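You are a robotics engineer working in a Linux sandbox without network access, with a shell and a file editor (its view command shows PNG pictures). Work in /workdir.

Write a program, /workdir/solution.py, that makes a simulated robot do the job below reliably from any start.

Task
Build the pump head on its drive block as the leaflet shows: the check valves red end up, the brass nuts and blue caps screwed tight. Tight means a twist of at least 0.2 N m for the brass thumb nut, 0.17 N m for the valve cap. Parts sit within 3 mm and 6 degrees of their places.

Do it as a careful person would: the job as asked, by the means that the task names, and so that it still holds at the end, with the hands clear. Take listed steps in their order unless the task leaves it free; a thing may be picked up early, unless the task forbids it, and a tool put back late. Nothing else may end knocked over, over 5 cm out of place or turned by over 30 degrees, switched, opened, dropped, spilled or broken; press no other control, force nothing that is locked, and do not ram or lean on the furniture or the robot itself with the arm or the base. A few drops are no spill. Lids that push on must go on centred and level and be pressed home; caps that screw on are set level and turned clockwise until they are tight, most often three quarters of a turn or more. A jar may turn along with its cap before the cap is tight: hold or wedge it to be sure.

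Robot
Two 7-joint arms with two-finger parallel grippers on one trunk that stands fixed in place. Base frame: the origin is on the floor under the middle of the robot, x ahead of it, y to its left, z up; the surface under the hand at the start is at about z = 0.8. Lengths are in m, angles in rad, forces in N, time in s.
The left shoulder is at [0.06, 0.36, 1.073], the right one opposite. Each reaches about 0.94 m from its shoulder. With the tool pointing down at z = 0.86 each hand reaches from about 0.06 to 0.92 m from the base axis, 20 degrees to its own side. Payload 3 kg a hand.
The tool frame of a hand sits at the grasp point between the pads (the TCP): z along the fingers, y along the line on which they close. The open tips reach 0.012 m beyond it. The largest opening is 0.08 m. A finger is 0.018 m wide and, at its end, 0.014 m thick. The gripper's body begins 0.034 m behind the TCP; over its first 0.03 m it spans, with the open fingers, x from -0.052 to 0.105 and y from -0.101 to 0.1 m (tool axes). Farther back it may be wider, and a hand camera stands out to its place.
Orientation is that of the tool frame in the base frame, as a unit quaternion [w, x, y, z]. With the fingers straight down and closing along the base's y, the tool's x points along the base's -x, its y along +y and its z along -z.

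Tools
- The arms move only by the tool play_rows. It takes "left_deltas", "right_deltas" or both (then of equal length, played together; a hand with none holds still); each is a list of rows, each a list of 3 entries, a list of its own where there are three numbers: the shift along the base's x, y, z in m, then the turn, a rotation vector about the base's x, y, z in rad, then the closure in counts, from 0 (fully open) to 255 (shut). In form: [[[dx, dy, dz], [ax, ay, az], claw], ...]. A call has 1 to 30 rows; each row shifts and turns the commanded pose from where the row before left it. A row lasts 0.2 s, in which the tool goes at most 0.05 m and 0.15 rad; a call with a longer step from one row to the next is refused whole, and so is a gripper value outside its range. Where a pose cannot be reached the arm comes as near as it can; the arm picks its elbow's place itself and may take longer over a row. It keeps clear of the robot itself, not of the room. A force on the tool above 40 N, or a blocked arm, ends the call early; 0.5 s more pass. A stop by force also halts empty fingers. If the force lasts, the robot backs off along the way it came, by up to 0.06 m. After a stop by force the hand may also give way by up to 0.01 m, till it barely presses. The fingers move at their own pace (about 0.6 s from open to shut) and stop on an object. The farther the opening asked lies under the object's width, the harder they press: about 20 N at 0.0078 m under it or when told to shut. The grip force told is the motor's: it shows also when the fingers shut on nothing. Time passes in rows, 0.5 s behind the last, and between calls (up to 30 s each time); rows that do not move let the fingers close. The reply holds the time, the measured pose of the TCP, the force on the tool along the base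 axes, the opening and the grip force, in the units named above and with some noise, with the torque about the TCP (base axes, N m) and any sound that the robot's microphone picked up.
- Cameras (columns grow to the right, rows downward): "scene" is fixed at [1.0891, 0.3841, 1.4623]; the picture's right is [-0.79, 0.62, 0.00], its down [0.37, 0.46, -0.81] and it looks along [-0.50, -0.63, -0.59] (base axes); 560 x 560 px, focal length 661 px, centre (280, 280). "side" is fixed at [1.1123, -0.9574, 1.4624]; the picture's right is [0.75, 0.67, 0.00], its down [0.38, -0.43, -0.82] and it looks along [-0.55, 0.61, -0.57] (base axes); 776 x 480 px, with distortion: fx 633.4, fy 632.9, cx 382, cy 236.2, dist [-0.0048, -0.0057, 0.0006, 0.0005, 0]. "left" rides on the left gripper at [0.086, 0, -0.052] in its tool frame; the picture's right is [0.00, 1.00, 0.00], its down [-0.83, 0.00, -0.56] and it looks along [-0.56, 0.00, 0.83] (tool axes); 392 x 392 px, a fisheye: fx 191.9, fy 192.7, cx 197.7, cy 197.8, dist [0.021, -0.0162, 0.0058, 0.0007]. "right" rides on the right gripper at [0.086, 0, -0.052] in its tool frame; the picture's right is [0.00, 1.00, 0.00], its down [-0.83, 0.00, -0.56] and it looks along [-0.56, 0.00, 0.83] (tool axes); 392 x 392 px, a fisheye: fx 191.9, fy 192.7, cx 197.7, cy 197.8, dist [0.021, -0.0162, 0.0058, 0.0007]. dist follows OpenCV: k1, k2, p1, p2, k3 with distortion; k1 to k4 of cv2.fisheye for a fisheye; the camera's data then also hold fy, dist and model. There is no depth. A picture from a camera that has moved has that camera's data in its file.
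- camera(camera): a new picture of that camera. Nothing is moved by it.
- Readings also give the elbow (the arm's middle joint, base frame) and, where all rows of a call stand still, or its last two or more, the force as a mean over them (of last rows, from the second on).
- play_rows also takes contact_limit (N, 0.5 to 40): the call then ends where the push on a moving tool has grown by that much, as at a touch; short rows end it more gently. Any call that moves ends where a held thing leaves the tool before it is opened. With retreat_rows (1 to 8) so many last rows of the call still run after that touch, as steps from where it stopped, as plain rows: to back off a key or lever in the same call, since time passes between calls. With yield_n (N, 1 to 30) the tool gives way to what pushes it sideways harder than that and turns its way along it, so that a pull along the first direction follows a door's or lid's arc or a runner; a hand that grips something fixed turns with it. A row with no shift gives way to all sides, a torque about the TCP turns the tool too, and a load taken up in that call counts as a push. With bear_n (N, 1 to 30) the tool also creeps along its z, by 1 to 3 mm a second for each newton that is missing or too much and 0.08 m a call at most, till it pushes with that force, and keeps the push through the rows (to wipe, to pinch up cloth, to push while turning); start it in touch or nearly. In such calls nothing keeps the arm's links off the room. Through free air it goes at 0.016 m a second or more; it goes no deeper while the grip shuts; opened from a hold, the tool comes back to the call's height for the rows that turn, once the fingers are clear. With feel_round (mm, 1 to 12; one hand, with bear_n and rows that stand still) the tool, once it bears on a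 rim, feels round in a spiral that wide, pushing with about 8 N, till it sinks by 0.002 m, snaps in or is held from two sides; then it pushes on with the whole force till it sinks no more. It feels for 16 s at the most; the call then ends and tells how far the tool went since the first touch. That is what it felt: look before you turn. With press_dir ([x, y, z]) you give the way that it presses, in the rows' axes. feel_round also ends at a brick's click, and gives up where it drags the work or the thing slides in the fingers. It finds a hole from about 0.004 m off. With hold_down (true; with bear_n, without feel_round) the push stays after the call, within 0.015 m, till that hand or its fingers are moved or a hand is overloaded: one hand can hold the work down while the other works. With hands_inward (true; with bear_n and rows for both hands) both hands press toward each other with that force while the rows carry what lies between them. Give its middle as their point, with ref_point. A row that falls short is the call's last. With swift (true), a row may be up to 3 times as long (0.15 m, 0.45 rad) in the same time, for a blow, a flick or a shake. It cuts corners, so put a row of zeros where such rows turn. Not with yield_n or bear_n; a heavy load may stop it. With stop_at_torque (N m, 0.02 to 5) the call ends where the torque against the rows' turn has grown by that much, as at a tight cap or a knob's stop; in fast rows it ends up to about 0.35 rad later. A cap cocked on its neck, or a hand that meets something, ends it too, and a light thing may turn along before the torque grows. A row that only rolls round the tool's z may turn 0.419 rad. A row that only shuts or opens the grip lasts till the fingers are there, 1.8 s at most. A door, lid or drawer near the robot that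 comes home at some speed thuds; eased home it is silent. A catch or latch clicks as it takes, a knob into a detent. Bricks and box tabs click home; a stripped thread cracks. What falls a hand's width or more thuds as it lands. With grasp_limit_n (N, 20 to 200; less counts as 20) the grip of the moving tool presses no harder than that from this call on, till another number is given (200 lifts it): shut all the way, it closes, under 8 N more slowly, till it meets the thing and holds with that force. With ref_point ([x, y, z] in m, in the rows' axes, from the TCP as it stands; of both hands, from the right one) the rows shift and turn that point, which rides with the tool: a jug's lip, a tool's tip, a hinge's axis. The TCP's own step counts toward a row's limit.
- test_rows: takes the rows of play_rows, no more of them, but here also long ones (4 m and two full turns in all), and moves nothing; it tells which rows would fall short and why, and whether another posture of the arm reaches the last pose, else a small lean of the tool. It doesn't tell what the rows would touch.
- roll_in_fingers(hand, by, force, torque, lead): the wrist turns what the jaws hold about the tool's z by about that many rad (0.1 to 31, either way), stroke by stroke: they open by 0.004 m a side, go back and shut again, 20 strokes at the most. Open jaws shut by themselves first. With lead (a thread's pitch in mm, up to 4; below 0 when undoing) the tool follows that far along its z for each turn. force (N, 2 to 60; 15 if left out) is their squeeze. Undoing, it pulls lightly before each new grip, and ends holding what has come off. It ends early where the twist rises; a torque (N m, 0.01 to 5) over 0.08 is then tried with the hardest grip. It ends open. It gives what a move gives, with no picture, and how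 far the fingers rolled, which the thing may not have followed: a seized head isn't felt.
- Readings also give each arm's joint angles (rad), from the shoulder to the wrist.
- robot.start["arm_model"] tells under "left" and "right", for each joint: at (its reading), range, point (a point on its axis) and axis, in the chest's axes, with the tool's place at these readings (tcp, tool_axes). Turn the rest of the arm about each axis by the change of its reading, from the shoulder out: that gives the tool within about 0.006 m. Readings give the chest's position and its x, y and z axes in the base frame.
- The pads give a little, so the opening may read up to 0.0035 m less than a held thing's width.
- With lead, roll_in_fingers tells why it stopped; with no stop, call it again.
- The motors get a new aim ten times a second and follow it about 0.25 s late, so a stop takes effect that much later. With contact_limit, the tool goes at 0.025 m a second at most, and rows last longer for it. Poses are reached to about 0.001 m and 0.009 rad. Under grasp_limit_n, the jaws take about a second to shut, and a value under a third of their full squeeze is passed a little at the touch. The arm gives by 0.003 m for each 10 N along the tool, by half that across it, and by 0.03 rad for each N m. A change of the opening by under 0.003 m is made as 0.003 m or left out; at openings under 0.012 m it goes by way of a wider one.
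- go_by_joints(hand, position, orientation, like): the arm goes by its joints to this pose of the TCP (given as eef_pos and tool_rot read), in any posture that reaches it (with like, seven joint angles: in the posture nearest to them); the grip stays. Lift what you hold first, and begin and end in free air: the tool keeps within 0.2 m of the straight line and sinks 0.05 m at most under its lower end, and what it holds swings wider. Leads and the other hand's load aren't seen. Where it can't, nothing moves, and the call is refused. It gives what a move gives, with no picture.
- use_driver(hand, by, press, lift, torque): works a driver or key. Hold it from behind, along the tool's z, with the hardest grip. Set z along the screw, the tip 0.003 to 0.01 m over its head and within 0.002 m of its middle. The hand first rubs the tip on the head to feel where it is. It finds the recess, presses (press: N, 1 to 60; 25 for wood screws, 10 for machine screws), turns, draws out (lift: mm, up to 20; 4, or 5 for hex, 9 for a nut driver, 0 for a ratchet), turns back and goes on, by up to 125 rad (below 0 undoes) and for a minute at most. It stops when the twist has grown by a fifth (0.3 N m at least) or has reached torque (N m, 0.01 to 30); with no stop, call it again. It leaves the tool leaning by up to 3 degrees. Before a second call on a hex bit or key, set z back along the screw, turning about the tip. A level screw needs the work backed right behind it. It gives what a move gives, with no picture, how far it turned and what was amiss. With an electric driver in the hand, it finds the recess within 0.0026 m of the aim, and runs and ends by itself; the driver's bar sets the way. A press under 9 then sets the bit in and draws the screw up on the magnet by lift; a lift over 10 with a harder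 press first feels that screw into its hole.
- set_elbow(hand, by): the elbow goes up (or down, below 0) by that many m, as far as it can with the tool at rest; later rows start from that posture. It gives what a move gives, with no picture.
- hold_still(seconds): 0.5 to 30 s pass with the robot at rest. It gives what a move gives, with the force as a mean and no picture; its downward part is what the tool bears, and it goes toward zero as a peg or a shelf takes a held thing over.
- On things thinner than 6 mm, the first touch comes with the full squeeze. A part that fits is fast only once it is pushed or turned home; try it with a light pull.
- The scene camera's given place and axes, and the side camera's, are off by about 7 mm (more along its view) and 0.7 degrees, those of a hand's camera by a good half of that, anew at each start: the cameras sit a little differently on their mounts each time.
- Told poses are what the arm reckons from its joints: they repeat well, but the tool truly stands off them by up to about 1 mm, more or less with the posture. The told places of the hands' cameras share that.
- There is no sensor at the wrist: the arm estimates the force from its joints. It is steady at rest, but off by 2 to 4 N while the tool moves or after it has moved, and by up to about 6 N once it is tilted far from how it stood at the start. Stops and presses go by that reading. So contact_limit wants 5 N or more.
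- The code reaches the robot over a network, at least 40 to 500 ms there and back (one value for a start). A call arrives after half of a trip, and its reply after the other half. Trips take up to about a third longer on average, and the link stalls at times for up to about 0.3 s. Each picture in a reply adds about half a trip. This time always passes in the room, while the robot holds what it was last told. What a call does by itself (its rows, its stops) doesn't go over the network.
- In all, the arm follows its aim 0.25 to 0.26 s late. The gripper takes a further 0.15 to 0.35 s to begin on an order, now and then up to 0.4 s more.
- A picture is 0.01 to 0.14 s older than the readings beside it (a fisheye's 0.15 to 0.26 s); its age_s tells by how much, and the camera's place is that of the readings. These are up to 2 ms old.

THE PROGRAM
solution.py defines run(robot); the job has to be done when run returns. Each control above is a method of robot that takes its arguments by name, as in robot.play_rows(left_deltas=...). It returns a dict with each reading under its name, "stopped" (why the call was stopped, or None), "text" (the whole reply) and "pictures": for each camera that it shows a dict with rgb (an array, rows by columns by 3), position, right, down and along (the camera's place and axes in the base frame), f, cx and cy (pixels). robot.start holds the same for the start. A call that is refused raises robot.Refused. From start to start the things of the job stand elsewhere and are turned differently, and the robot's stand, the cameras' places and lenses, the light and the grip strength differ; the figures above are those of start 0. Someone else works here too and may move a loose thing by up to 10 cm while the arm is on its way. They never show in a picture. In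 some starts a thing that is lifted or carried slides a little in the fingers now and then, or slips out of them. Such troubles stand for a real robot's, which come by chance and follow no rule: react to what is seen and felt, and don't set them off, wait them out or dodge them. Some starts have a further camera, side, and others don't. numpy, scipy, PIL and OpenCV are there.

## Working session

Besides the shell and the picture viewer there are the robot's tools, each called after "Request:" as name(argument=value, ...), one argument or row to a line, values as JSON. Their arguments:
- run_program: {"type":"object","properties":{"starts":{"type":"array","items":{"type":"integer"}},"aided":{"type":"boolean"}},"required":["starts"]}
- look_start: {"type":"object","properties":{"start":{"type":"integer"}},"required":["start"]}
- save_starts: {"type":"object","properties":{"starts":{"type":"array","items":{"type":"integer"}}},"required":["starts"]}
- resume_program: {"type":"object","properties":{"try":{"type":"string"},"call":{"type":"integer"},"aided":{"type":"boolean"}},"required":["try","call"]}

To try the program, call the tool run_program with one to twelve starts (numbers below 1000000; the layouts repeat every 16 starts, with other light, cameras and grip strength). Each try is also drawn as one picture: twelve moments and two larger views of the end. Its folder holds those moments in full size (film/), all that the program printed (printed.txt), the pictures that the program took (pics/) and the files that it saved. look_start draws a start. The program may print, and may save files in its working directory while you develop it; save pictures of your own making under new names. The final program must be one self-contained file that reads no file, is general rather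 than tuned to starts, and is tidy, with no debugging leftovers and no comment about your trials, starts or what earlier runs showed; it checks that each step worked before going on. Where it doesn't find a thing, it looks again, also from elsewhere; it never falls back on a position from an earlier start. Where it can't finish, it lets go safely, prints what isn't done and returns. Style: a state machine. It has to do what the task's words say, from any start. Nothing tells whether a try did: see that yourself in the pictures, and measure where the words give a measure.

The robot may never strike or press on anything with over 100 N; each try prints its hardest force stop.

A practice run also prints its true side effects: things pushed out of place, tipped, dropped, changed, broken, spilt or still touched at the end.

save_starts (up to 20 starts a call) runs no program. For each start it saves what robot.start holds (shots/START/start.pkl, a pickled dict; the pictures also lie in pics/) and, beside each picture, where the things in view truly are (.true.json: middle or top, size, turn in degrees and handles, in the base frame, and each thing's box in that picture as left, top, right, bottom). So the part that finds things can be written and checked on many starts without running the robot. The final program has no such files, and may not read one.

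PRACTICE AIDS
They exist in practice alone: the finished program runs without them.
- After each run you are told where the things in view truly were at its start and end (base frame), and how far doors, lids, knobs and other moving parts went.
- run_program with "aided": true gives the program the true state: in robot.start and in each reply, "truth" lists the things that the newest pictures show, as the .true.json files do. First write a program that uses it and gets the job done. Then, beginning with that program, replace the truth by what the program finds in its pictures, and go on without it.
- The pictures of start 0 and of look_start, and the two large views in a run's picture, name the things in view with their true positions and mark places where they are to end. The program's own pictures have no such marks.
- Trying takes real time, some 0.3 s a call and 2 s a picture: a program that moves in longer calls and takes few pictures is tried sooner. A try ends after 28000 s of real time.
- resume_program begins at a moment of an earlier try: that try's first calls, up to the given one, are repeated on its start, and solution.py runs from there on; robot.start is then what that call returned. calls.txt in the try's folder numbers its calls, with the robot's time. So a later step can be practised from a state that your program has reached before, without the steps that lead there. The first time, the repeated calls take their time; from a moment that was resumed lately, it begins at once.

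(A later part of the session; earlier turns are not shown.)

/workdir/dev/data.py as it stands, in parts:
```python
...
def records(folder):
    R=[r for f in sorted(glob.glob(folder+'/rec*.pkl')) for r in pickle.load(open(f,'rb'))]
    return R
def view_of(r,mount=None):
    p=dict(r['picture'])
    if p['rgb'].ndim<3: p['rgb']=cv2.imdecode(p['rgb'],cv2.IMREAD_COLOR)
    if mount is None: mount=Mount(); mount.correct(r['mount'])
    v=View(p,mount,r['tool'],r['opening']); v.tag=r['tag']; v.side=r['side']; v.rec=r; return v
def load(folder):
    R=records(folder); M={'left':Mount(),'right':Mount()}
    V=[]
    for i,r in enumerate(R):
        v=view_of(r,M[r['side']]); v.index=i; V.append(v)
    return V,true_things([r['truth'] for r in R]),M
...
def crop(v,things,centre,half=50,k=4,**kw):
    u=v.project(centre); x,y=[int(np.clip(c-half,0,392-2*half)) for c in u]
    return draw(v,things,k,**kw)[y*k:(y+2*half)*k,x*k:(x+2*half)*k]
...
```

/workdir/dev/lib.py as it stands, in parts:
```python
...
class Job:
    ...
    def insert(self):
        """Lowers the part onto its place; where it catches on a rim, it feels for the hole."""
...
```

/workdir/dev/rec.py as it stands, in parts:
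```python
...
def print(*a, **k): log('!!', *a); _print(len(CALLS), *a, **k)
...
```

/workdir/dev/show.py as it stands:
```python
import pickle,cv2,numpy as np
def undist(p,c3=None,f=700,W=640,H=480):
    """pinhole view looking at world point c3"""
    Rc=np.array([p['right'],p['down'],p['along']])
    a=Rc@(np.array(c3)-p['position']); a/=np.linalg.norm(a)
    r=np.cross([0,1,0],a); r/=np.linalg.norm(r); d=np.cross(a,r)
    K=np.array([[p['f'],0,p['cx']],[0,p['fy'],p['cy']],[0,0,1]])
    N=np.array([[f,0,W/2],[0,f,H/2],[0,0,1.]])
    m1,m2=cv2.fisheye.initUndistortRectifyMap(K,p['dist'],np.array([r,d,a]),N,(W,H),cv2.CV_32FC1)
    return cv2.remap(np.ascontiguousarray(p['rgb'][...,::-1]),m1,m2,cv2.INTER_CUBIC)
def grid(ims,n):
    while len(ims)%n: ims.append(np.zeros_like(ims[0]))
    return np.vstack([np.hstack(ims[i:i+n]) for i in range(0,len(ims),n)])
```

```bash
cd /workdir; cat dev/e_cap.py | head -60; cat dev/e_noise.py | head -30
```

```text
def note(*a): pass
def run(robot):
    j = Job(robot); a = j.arm = j.builder = j.arms[1]; readings = a.readings
    a.mount.correct(np.array([-0.07, 3.52, -1.54, 9.49, 1.1, 4.63]) * 1e-3); a.claw = 130
    U = lambda x, y, z, yaw: upright(x, y, z, math.radians(yaw))
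    j.block = Thing(BLOCK, U(0.618, -0.279, .8, 94))
    j.things = [j.block, Thing(PLATE, U(0.618, -0.279, .85, 94)), Thing(HEAD, U(0.618, -0.279, .868, 94)), Thing(NUT, U(0.613, -0.211, .897, 0)), Thing(NUT, U(0.623, -0.347, .897, 0)),
                Thing(VALVE, U(0.62, -0.304, .896, 0)), Thing(VALVE, U(0.617, -0.254, .896, 0))]
    for t in j.things[1:]: t.fitted = True
    j.things += [Thing(CAP, U(0.728, -0.333, .8, 0)), Thing(CAP, U(0.803, -0.079, .8, 0)), Thing(LINK, U(0.48, -0.117, .8, -107)), Thing(LEAFLET, U(0.395, -0.581, .8, 86)),
                 Thing(PISTON_HOLDER, U(0.596, 0.016, .8, 89)), Thing(VALVE_HOLDER, U(0.65, -0.09, .8, 90))]
    j.steps = j.steps[-3:]; a.rise(0.06)
    def show(tag):
        r = readings
        extra = [l[:60] for l in r['text'].splitlines() if not l.startswith(('left', 'right', 'chest', 'time_s'))][:3]
        it = [(t['centre'][:2], t['foot_top_z'], t['yaw'], t['tilt']) for t in r.get('truth') or [] if SHAPES.get(t['name']) is j.part.shape and norm(np.subtract(t['centre'], j.part.middle)) < .03]
        print(len(CALLS), tag, round(j.foot_height(), 4), r['right_eef_pos'], 'Fz', r['right_force'][2], 'w', r['right_grip_width'], it, extra or '')
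    def go(until):
        state = j.choose
        while state.__name__ != until: state = state()
    for k in range(2):
        go('insert')
        over, home = (j.holding_at(j.place_at(z, j.turn)) for z in (0.124, 0.098))
        a.feel_toward(over, 0.005); a.settle(over); show('over')
        a.feel_toward(home, 0.003); show('touch'); a.look()
        a.bear_down(8, feel_round=2); show('felt'); a.look()
        for i in range(14):
            r = a.call('roll_in_fingers', hand='right', by=3.14 if k == 0 else 20, force=20, torque=0.08, lead=1.0); a.aim = a.pose; show('roll')
            if 'rose' in r['text']: break
        home = stance_at(a.pose[:3, 3], a.stance[3] + a.reading('joint angles')[6] + 1.0)
        def twist(z, opening, by, step, **k):
            a.open_to(0.04); g = home.copy(); g[2] = z; a.slide(g); a.settle(g); a.open_to(opening)
            if k: a.play([a.stance] * 6, **k); a.aim = a.pose
            g = a.stance; a.play(between(g, g - [0, 0, 0, by, 0, 0], turn=step), **k); a.aim = a.pose
        twist(home[2], 0, 2.0, 0.1); show('plain')
        a.open_to(0.04); a.rise(0.025); a.look()
        top = [t['foot_top_z'][1] for t in readings['truth'] if t['name'] == 'valve cap' and norm(np.subtract(t['centre'], j.part.middle)) < .04][0]
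        for force in (15, 22, 29):
            twist(top + 0.0145, 0.013, 1.2, 0.07, bear_n=force); show(f'top {force}'); a.rise(0.008)
        a.held = None; j.part.pose = j.place_at(top - 0.826); j.part.fitted = True; j.steps.pop(0); a.rise(0.03)
    go('insert')
    top -= 0.8
    over = j.holding_at(j.place_at(top + 0.003, j.turn)); a.feel_toward(over, 0.005); a.settle(over); a.look(); show('over')
    for i in range(14):
        a.play([raised(a.stance, -0.0015)]); show('down')
        if readings['right_force'][2] > 30: break
    a.look()

def run(robot):
    readings = dict(robot.start); a = Arm(robot, 'right', readings)
    a.slide(raised(a.stance, 0.05))
    for k in range(2):
        a.slide(a.stance + [0.1 - 0.15 * k, 0.1, 0, 0.3, 0, 0], 0.04); a.play([a.stance] * 2)
        ref = a.aim.copy(); out = []
        for i in range(4):
            p = a.pose; v = a.look(); c = v.told @ inverse(frame(CAMERA_AT))
            print(round(readings['time_s'], 1), ((p[:3, 3] - ref[:3, 3]) * 1e3).round(2), (turn_between(ref, p) * 1e3).round(1), 'cam', (apply(inverse(ref), v.eye) * 1e3).round(2), (inverse(ref) @ v.told)[:3, 2].round(4))
            a.call('hold_still', seconds=0.5) if k == 0 else a.play([a.stance])
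```

```bash
cd /workdir; for r in 025_start0 025_start2 025_start7 024_start15; do echo $r; grep -E "stroke|twist|SCREW|seated" runs/$r/log.txt | sed -E 's/.*(SCREW).*(nut|cap).*/\n\2:/; s/.*stroke.*z(0\.[0-9]*) yaw(-?[0-9]*).*/\2/; s/.*twisted ([0-9.]*)[0-9]{3} .*z(0\.[0-9]*) yaw(-?[0-9]*).*/TT(\1N)\3/; s/.*twist ([-0-9.]*) ([-0-9.]*)[0-9]{3} (\w).*z(0\.[0-9]*) yaw(-?[0-9]*).*/T(\1,\2N,\3)\5/; s/.*seated.*//' | tr '\n' ' ' | sed 's/ nut:/\n nut:/g; s/ cap:/\n cap:/g'; echo; done;  grep -v "^ *$" runs/020_start0/printed.txt | head -40 | cut -c1-200
```

```text
025_start0
      
 nut: -54 132 -41 148 -25 163 -9 180 7 -165 23 -146 41 16 T(0.0002,1.8N,T)15 TT(28.0N)3  
 nut:    
 cap: -101 86 -82 106 -66 122 -32 -33 T(0.0001,1.4N,T)-34 TT(24.3N)-34  
 cap: -173 67 -53 -173 67 -53 -173 67 -53 -163 -179 -180 T(0.0002,0.8N,T)-180 TT(24.3N)179   
025_start2
     
 nut: 53 -119 68 -104 84 -89 99 -73 116 -57 131 -42 151 108 T(0.0004,6.7N,T)108 TT(23.0N)103  
 nut: 76 -98 90 -81 106 -67 122 -45 -164 107 15 -44 -135 139 T(0.0014,1.0N,T)105 TT(23.1N)59    
 cap: 163 -10 178 7 -165 23 -134 -136 T(0.0004,1.5N,T)-136 TT(27.5N)-136  
 cap: 128 -52 -115 -114 -94 -144 156 123 T(0.0030,3.2N,T)88 TT(27.9N)42 
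 cap: -114 68  
 cap: 66 22 T(0.0009,20.5N,F)-58 TT(20.5N)-58 
 cap: -160 -162 -162 T(0.0004,2.6N,T)-162 TT(24.3N)-162   
025_start7
      
 nut: 133 -40 148 -24 164 -9 179 11 -162 26 -146 42 -130 -165 T(0.0003,1.8N,T)-165 TT(25.3N)-171  
 nut: 44 -130 58 -113 74 -98 91 -78 109 -64 124 -48 140 111 T(0.0003,3.1N,T)110 TT(26.2N)101    
 cap: -137 51 -121 69 -103 85 -71 -73 T(0.0004,1.3N,T)-73 TT(24.2N)-73  
 cap: -75 112 -60 130 -42 146 -10 -11 T(0.0003,2.2N,T)-11 TT(26.6N)-11   
024_start15
      
 nut: -119 69 -103 90 -82 106 -60 128 -43 150 -23 165 -1 -51 T(0.0016,4.0N,T)-51 TT(24.7N)-51 
 nut: -51 -51 -52 -53 -53 T(0.0015,2.4N,T)-53 TT(25.4N)-53  
 nut: -72 117 -55 133 -39 155 -23 164 -6 -175 7 -169 20 -3 T(0.0022,2.3N,T)-3 TT(24.9N)-4 
 nut: -5 -5 -5 -6 -6 -6 T(0.0020,4.4N,T)-6 TT(25.5N)-7 
 nut: -7 -7 -7 -8 -8 -8 T(0.0020,27.4N,F)-9 TT(27.4N)-9 
 nut: -9 -9 -9 -9 -9 -9 T(0.0021,1.1N,T)-9 TT(27.4N)-9  
27 over 0.124 [0.6202, -0.3047, 0.949] Fz 0.7 w 0.0221 [([0.62, -0.305], [0.924, 0.95], 3.0, 0)] 
29 touch 0.1087 [0.6199, -0.3046, 0.9337] Fz 0.7 w 0.0221 [([0.62, -0.304], [0.908, 0.934], 3.0, 0)] ['stopped in row 3 (right hand): the force on the tool changed']
31 felt 0.1079 [0.6193, -0.3043, 0.9329] Fz 8.3 w 0.0221 [([0.619, -0.304], [0.908, 0.934], 4.0, 0)] ['the right tool went since the first touch: [-0.0006, -0.0001']
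33 roll 0.1069 [0.6193, -0.3044, 0.9319] Fz 0.2 w 0.035 [([0.619, -0.304], [0.908, 0.934], -175.0, 0)] ['fingers rolled: 3.142', 'strokes: 3']
34 roll 0.1064 [0.6193, -0.3046, 0.9314] Fz 1.9 w 0.035 [([0.62, -0.304], [0.907, 0.933], 5.0, 0)] ['fingers rolled: 3.142', 'strokes: 3']
35 roll 0.1059 [0.6193, -0.3048, 0.9309] Fz -0.3 w 0.035 [([0.62, -0.304], [0.906, 0.932], -174.0, 0)] ['fingers rolled: 3.142', 'strokes: 3']
36 roll 0.1056 [0.6193, -0.3045, 0.9306] Fz -0.4 w 0.035 [([0.619, -0.304], [0.905, 0.931], 6.0, 0)] ['fingers rolled: 3.142', 'strokes: 3']
37 roll 0.1046 [0.6191, -0.3049, 0.9296] Fz -1.8 w 0.035 [([0.619, -0.304], [0.905, 0.931], -175.0, 0)] ['fingers rolled: 3.142', 'strokes: 3']
38 roll 0.104 [0.6195, -0.3041, 0.929] Fz -1.9 w 0.035 [([0.619, -0.304], [0.904, 0.93], 5.0, 0)] ['fingers rolled: 3.142', 'strokes: 3']
39 roll 0.1041 [0.6196, -0.3041, 0.9291] Fz -0.6 w 0.035 [([0.619, -0.304], [0.904, 0.93], 0.0, 0)] ['fingers rolled: 0.017', 'strokes: 2', 'stopped: the twist at the wrist rose to the torque asked fo
44 plain 0.104 [0.6193, -0.3045, 0.929] Fz 0.5 w 0.0226 [([0.619, -0.304], [0.904, 0.93], -16.0, 0)] 
53 top 15 0.117 [0.6211, -0.3052, 0.942] Fz 14.6 w 0.013 [([0.62, -0.304], [0.904, 0.93], -17.0, 0)] 
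63 top 22 0.1172 [0.62, -0.3065, 0.9422] Fz 21.0 w 0.0115 [([0.62, -0.304], [0.904, 0.93], -21.0, 0)] 
73 top 29 0.1173 [0.6202, -0.3038, 0.9423] Fz 29.3 w 0.0138 [([0.62, -0.304], [0.904, 0.93], -22.0, 0)] 
Traceback (most recent call last):
  File "solution.py", line 1251, in run
    _run(robot)
    ~~~~^^^^^^^
  File "solution.py", line 1220, in run
    go('insert')
    ~~^^^^^^^^^^
  File "solution.py", line 1218, in go
    while state.__name__ != until: state = state()
                                           ~~~~~^^
  File "solution.py", line 1063, in approach
    views = self.views_about(raised(self.grasp.stance, 0.055))
  File "solution.py", line 970, in views_about
    arm.travel(other, cloud)
    ~~~~~~~~~~^^^^^^^^^^^^^^
  File "solution.py", line 748, in travel
    raise Trouble(f"the {self.side} arm fell short")
<run_path>.Trouble: the right arm fell short
```

```bash
cd /workdir; grep -hE "!!|SEARCH" runs/024_start7/log.txt runs/024_start9/log.txt runs/022_start9/log.txt| cut -c1-150 | head -20; python3 - <<'E'
import sys; sys.path.insert(0,'/workdir/dev')
from data import *
import collections
snd=collections.Counter()
for run in glob.glob('runs/025*'):
    for c in pickle.load(open(run+'/calls.pkl','rb')):
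        for l in c['reply'].get('text','').splitlines():
            if 'sound' in l or 'heard' in l or 'micro' in l: snd[(run[-6:],c['tag'],l[:80])]+=1
print(snd)
ims=[]
for run in ('024_start7','024_start9','025_start2'):
    R=records('runs/'+run); idx=[i for i,r in enumerate(R) if r['tag']=='search'][:5]
    T=[t for i in idx for t in R[i]['truth'] if t['name']=='piston' and t['tilt']>30]; print(run,idx,T[:1])
    if not T: continue
    for i in idx: ims.append(crop(view_of(R[i]),[],np.array(T[0]['centre']),50,3))
cv2.imwrite('v/a.png',np.vstack([np.hstack(ims[i:i+5]) for i in range(0,len(ims),5)]))
E
```

```text
 135 !! carry: the right arm did not get through (stopped in row 5 (right hand): the held thing left the tool; the commanded pose is now the measured 
 136 SEARCH t273 piston@[ 0.5807 -0.0379  0.8702]/90.3 
 147 !! no piston is known
 180 !! no piston is known
 213 !! no piston is known
 249 !! no piston is known
 285 !! no piston is known
 287 !! not done: a piston is not fitted
 287 !! not done: a wash plate is not fitted
 287 !! not done: a piston seal is not fitted
 287 !! not done: a piston seal is not fitted
 287 !! not done: a pump head is not fitted
 287 !! not done: a brass thumb nut is not fitted
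 287 !! not done: a brass thumb nut is not fitted
 287 !! not done: a check valve is not fitted
 287 !! not done: a check valve is not fitted
 287 !! not done: a valve cap is not fitted
 287 !! not done: a valve cap is not fitted
 287 !! not done: a link capillary is not fitted
 104 !! carry: the right arm did not get through (stopped in row 7 (right hand): the held thing left the tool; the commanded pose is now the measured 
Counter()
024_start7 [54, 55, 56, 57, 58] [{'name': 'piston', 'centre': [0.545, -0.033, 0.827], 'size': [0.014, 0.014, 0.066], 'yaw': -1.0, 'tilt': 90, 'foot_top_z': [0.817, 0.837]}]
024_start9 [41, 42, 43, 44, 45] [{'name': 'piston', 'centre': [0.611, -0.064, 0.827], 'size': [0.014, 0.014, 0.066], 'yaw': -77.0, 'tilt': 89, 'foot_top_z': [0.817, 0.837]}]
025_start2 [41, 42, 43, 44, 45] [{'name': 'piston', 'centre': [0.603, -0.204, 0.807], 'size': [0.014, 0.014, 0.066], 'yaw': -68.0, 'tilt': 90, 'foot_top_z': [0.798, 0.815]}]
```

View /workdir/v/a.png

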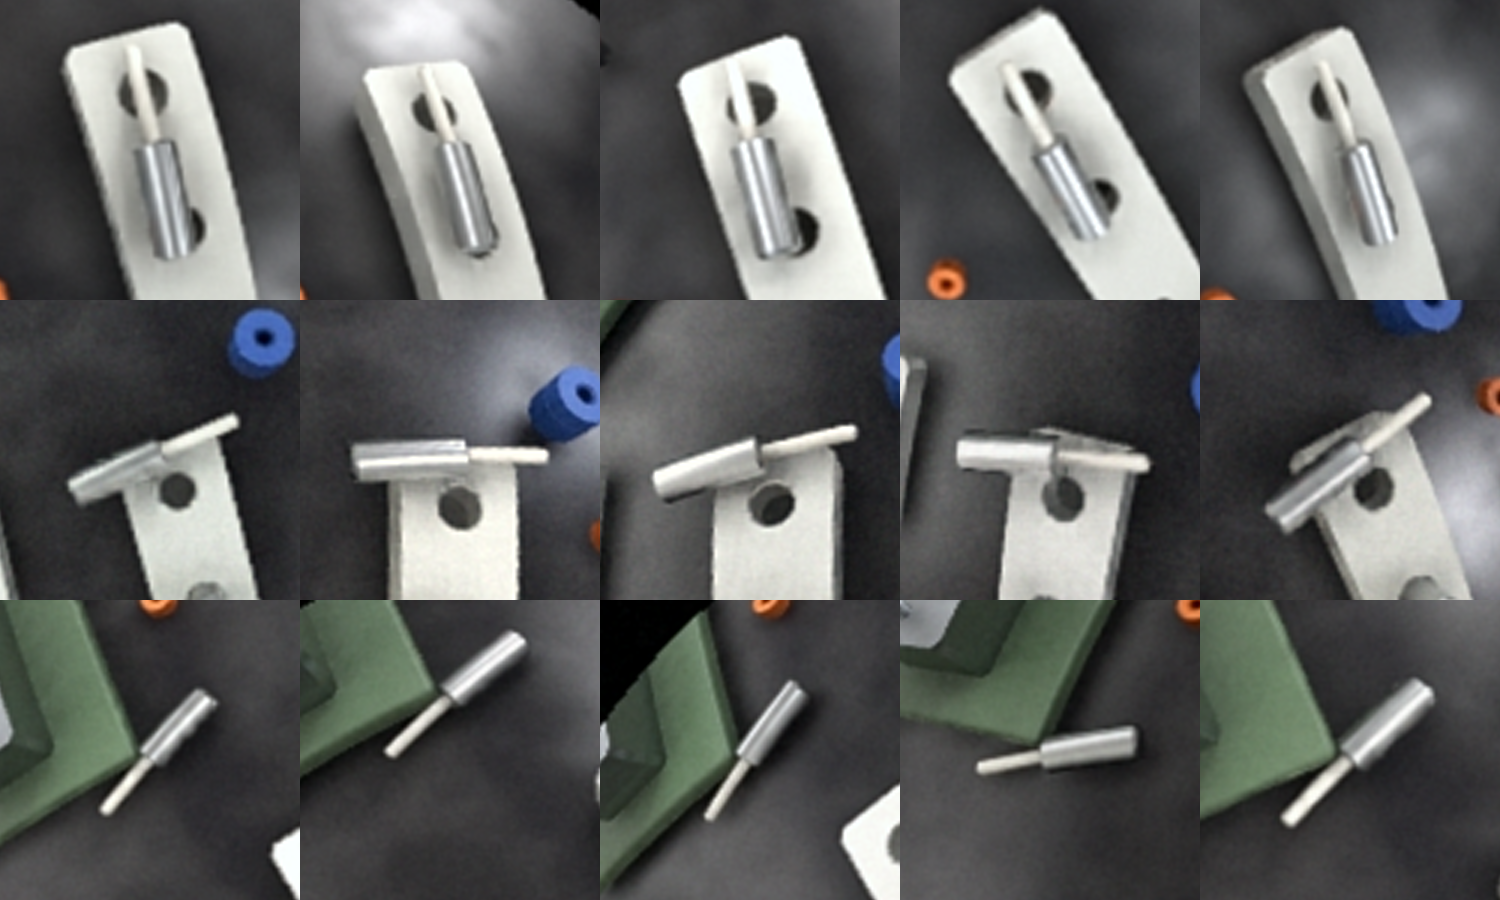

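```bash
cd /workdir; ls; ls src dev runs; wc -l src/*; cat src/00_head.py src/10_shapes.py
```

```text
__pycache__
dev
old
pics
runs
shots
solution.py
src
start0
v
dev:
aided.py
base.py
blind.py
build.sh
calls.py
corr0.pkl
d1.py
d2.py
d3.py
data.py
e_cap.py
e_far.py
e_hand.py
e_high.py
e_mech.py
e_noise.py
e_nut.py
e_sem.py
f1.py
f2.py
far.py
h1.py
k1.py
k2.py
lib.py
m0.py
mock.py
ortho.py
p1.py
p2.py
plans.py
rec.py
s1.py
s2.py
s3.py
show.py
skip.py
t1.py
tail.py
top.py
z1.py

runs:
002_start4
003_start0
004_start0
005_start0
006_start0
006_start1
006_start6
006_start7
007_start0
007_start6
008_start0
008_start1
008_start2
008_start3
008_start5
008_start7
008_start9
009_start0
010_start0
011_start4
012_start4
013_start0
014_start0
015_start0
016_start0
017_start0
018_start0
019_start0
020_start0
021_start0
022_start1
022_start15
022_start9
023_start1
023_start12
023_start15
024_start0
024_start1
024_start12
024_start13
024_start15
024_start2
024_start3
024_start4
024_start5
024_start6
024_start7
024_start9
025_start0
025_start2
025_start7
025_start9

src:
00_head.py
10_shapes.py
20_view.py
30_find.py
35_scene.py
40_arm.py
50_plan.py
60_job.py
   88 src/00_head.py
  209 src/10_shapes.py
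  252 src/20_view.py
  188 src/30_find.py
  142 src/35_scene.py
  374 src/40_arm.py
  168 src/50_plan.py
  598 src/60_job.py
 2019 total
"""Builds the pump head on its drive block, in the order of the leaflet.

The hand cameras find the parts by their colours and outlines, and are calibrated on the
drive block.  A state machine then takes each part through the same stages: locate it, bring
it within easy reach if need be, pick it, fit it, and check the result.
Lengths are in metres, angles in radians, poses are 4 x 4 matrices in the base frame.
"""
import copy
import functools
import itertools
import math
from collections import namedtuple

import cv2
import numpy as np
from scipy.spatial import KDTree
from scipy.spatial.transform import Rotation

BENCH = 0.8
UP = np.array([0.0, 0.0, 1.0])


class Trouble(Exception):
    """A step did not go as planned."""


# ---------------------------------------------------------------------------- geometry

def frame(shift=(0, 0, 0), turn=(0, 0, 0)):
    pose = np.eye(4)
    pose[:3, :3] = Rotation.from_rotvec(turn).as_matrix()
    pose[:3, 3] = shift
    return pose


def upright(x, y, z, yaw=0.0):
    return frame((x, y, z), (0, 0, yaw))


def inverse(pose):
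    return np.linalg.inv(pose)


def apply(pose, points):
    return np.asarray(points) @ pose[:3, :3].T + pose[:3, 3]


def nudged(pose, shift=(0, 0, 0), turn=(0, 0, 0), about=None):
    """The pose turned about a point (its own origin if none) and shifted, in base axes."""
    about = pose[:3, 3] if about is None else about
    return frame(about + np.asarray(shift), turn) @ frame(-about) @ pose


def turn_between(a, b):
    return Rotation.from_matrix(b[:3, :3] @ a[:3, :3].T).as_rotvec()


def yaw_of(pose):
    return math.atan2(pose[1, 0], pose[0, 0])


def tilt_of(pose):
    return math.acos(min(1.0, max(-1.0, pose[2, 2])))


def wrap(angle):
    return (angle + math.pi) % math.tau - math.pi


def norm(vectors):
    return np.linalg.norm(vectors, axis=-1)


def unit(vectors):
    return vectors / (norm(vectors)[..., None] + 1e-12)


def grid_of(*axes):
    return np.array(list(itertools.product(*axes)))


def bearing(start, end):
    return math.atan2(end[1] - start[1], end[0] - start[0])


def heading(angle):
    return np.stack([np.cos(angle), np.sin(angle), np.zeros_like(angle, dtype=float)], -1)


# ---------------------------------------------------------------------------- shapes

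def ring(radius, z, pitch):
    """Points on a circle, with their tangents and outward normals."""
    count = max(12, round(math.tau * radius / pitch))
    out = heading(np.arange(count) * math.tau / count)
    return radius * out + z * UP, np.cross(UP, out), out


def segment(a, b, out, pitch):
    """Points on a line, with their tangents and outward normals."""
    count = max(2, round(norm(b - a) / pitch))
    along = (np.arange(count)[:, None] + 0.5) / count
    return a + along * (b - a), np.tile(unit(b - a), (count, 1)), np.tile(out, (count, 1))


def slab(start, step, low, high):
    """Where start + t * step enters and leaves the interval from low to high."""
    step = np.where(np.abs(step) < 1e-9, 1e-9, step)
    a, b = (low - start) / step, (high - start) / step
    return np.minimum(a, b), np.maximum(a, b)


class Box:
    """A box on the z axis of its place.  `edges` names the outlines that show well."""
    dark = False

    def __init__(self, length, width, z0, z1, edges="", place=None, pitch=0.004):
        self.low = np.array([-length / 2, -width / 2, z0])
        self.high = np.array([length / 2, width / 2, z1])
        self.edges, self.pitch = edges.split(), pitch
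        self.place = np.eye(4) if place is None else place

    def outline(self, eye):
        for name, z in (("top", self.high[2]), ("foot", self.low[2])):
            if name not in self.edges:
                continue
            for out in heading(np.arange(4) * math.pi / 2):
                along = np.cross(UP, out)
                middle = out * self.high + z * UP
                half = along * (abs(along @ self.high) - 0.005)
                yield segment(middle - half, middle + half, out, self.pitch)

    def hides(self, points, eye, grown):
        enter, leave = slab(points, eye - points, self.low - grown, self.high + grown)
        return np.maximum(enter.max(1), 0) < np.minimum(leave.min(1), 1)

    def cloud(self):
        counts = np.ceil((self.high - self.low) / (2 * self.pitch)).astype(int) + 1
        grid = grid_of(*map(np.linspace, self.low, self.high, counts))
        return grid[(np.isclose(grid, self.low) | np.isclose(grid, self.high)).any(1)]


class Rod:
    """A cylinder along the z axis of its place."""
    dark = False

    def __init__(self, x, radius, z0, z1, edges="", turn=(0, 0, 0), z=0.0):
        self.radius, self.z0, self.z1, self.edges = radius, z0, z1, edges.split()
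        self.place = frame((x, 0, z), turn)

    def outline(self, eye):
        if "top" in self.edges:
            yield ring(self.radius, self.z1, 0.002)
        if "foot" in self.edges:
            yield ring(self.radius, self.z0, 0.002)
        away = math.hypot(eye[0], eye[1])
        if "side" in self.edges and away > 2 * self.radius:
            for sign in (-1, 1):
                out = heading(math.atan2(eye[1], eye[0]) + sign * math.acos(self.radius / away))
                foot = out * self.radius
                yield segment(foot + self.z0 * UP, foot + self.z1 * UP, out, 0.003)

    def hides(self, points, eye, grown):
        step = eye - points
        enter, leave = slab(points[:, 2], step[:, 2], self.z0 - grown, self.z1 + grown)
        a = (step[:, :2] ** 2).sum(1) + 1e-12
        b = (step[:, :2] * points[:, :2]).sum(1) / a
        root = b * b - ((points[:, :2] ** 2).sum(1) - (self.radius + grown) ** 2) / a
        half = np.sqrt(np.maximum(root, 0))
        enter = np.maximum(np.maximum(enter, -b - half), 0)
        return (root > 0) & (enter < np.minimum(np.minimum(leave, half - b), 1))

    def cloud(self):
        levels = np.linspace(self.z0, self.z1, math.ceil((self.z1 - self.z0) / 0.008) + 1)
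        return np.vstack([ring(self.radius, z, 0.005)[0] for z in levels])


class Hole:
    """The dark mouth of a bore in a face that looks up (or down)."""
    dark = True

    def __init__(self, x, radius, z, facing=1):
        self.radius, self.facing, self.place = radius, facing, frame((x, 0, z))

    def outline(self, eye):
        if self.facing * unit(eye)[2] > 0.35:
            yield ring(self.radius, 0.0, 0.0015)


class Shape:
    """A kind of thing: its solids and holes, and the colour of its `painted` solids."""

    def __init__(self, name, solids, holes=(), colour=None, painted=None, is_round=False):
        self.name, self.solids, self.holes = name, list(solids), list(holes)
        self.colour, self.is_round = colour, is_round
        self.painted = self.solids if painted is None else self.solids[:painted]
        self.cloud = np.vstack([apply(s.place, s.cloud()) for s in self.solids])
        self.low, self.high = self.cloud.min(0), self.cloud.max(0)
        self.middle = (self.low + self.high) / 2
        self.radius = norm(self.cloud - self.middle).max()
        self.height = self.high[2]

    def hides(self, points, eye, grown, solids=None):
        hidden = np.zeros(len(points), bool)
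        for solid in self.solids if solids is None else solids:
            into = inverse(solid.place)
            hidden |= solid.hides(apply(into, points), apply(into, eye), grown)
        return hidden

    def outline(self, eye):
        """Edge points seen from `eye`, their tangents and normals, and which rim a hole."""
        found = []
        for piece in self.solids + self.holes:
            turn = piece.place[:3, :3].T
            for points, along, out in piece.outline(apply(inverse(piece.place), eye)):
                found.append((apply(piece.place, points), along @ turn, out @ turn,
                              np.full(len(points), piece.dark)))
        columns = [np.concatenate(column) for column in zip(*found)]
        shown = ~self.hides(columns[0], eye, -0.0003)
        return [column[shown] for column in columns]


BORE_X, STUD_X = 0.025, 0.068
BOTH = (-1, 1)
BLOCK = Shape(
    "drive block",
    [Box(0.2, 0.11, 0, 0.012, "top"), Box(0.16, 0.046, 0.012, 0.05, "top")]
    + [Rod(s * STUD_X, 0.0029, 0.05, 0.105, "side") for s in BOTH],
    [Hole(s * BORE_X, 0.0077, 0.05) for s in BOTH], "green", 1)
PISTON = Shape(
    "piston",
    [Rod(0, 0.0068, 0, 0.036, "top side"), Rod(0, 0.0025, 0.036, 0.066, "top side")],
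    is_round=True)
PLATE = Shape(
    "wash plate", [Box(0.156, 0.032, 0, 0.018, "top")],
    [Hole(s * x, r, 0.018) for s in BOTH for x, r in ((STUD_X, 0.0034), (BORE_X, 0.003))], "tan")
SEAL = Shape(
    "piston seal", [Rod(0, 0.0069, 0, 0.0088, "top foot side")], [Hole(0, 0.0028, 0.0088)],
    "orange", is_round=True)
HEAD = Shape(
    "pump head",
    [Box(0.156, 0.032, 0, 0.028, "top")]
    + [Rod(s * BORE_X, 0.0079, 0.028, 0.042, "top side") for s in BOTH],
    [Hole(s * x, r, z) for s in BOTH
     for x, r, z in ((STUD_X, 0.0034, 0.028), (BORE_X, 0.0053, 0.0417))])
NUT = Shape(
    "brass thumb nut", [Rod(0, 0.0128, 0.005, 0.017, "top side"), Rod(0, 0.008, 0, 0.005)],
    [Hole(0, 0.0033, 0.017)], "brass", is_round=True)
VALVE = Shape(
    "check valve",
    [Rod(0, 0.0049, 0.016, 0.024, "top foot side"), Rod(0, 0.0049, 0, 0.016, "side")],
    colour="red", painted=1, is_round=True)
CAP = Shape(
    "valve cap", [Rod(0, 0.0113, 0, 0.026, "top foot side")], [Hole(0, 0.0031, 0.0255)],
    "blue", is_round=True)
LINK = Shape(
    "link capillary",
    [Rod(s * BORE_X, 0.0065, 0.008, 0.024, "top foot side") for s in BOTH]
    + [Rod(s * BORE_X, 0.0027, 0, 0.008) for s in BOTH]
    + [Rod(s * BORE_X, 0.0015, 0.024, 0.04) for s in BOTH]
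    + [Rod(0, 0.0015, -0.019, 0.019, "side", (0, math.pi / 2, 0), 0.0452)],
    colour="tan", painted=2)
PISTON_HOLDER = Shape(
    "piston holder", [Box(0.189, 0.04, 0, 0.02, "top")],
    [Hole(x, 0.0033, 0.02) for x in (0.025, 0.075)], "white")
VALVE_HOLDER = Shape(
    "valve holder", [Box(0.075, 0.036, 0, 0.015, "top")],
    [Hole(s * 0.02, 0.0056, 0.015) for s in BOTH], "white")
LEAFLET = Shape(
    "leaflet",
    [Box(0.42, 0.298, -0.002, 0, "top", frame((0, -0.0215, 0.1345), (math.pi / 3, 0, 0)), 0.008),
     Box(0.42, 0.19, 0, 0.003, "top", pitch=0.01),
     Box(0.26, 0.08, 0, 0.15, "", frame((0, 0.04, 0)), 0.01)],
    colour="white", painted=1)


class Thing:
    """One thing on the bench, in a hand or on the block."""

    def __init__(self, shape, pose):
        self.shape, self.pose = shape, pose
        self.fitted = self.tight = False

    @property
    def middle(self):
        return apply(self.pose, self.shape.middle)

    def cloud(self):
        return apply(self.pose, self.shape.cloud)

    def hides(self, points, eye, grown=0.0005):
        sight = unit(points - eye)
        if norm(np.cross(sight, self.middle - eye)).min(initial=1.0) > self.shape.radius:
            return np.zeros(len(points), bool)
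        into = inverse(self.pose)
        return self.shape.hides(apply(into, points), apply(into, eye), grown)
```

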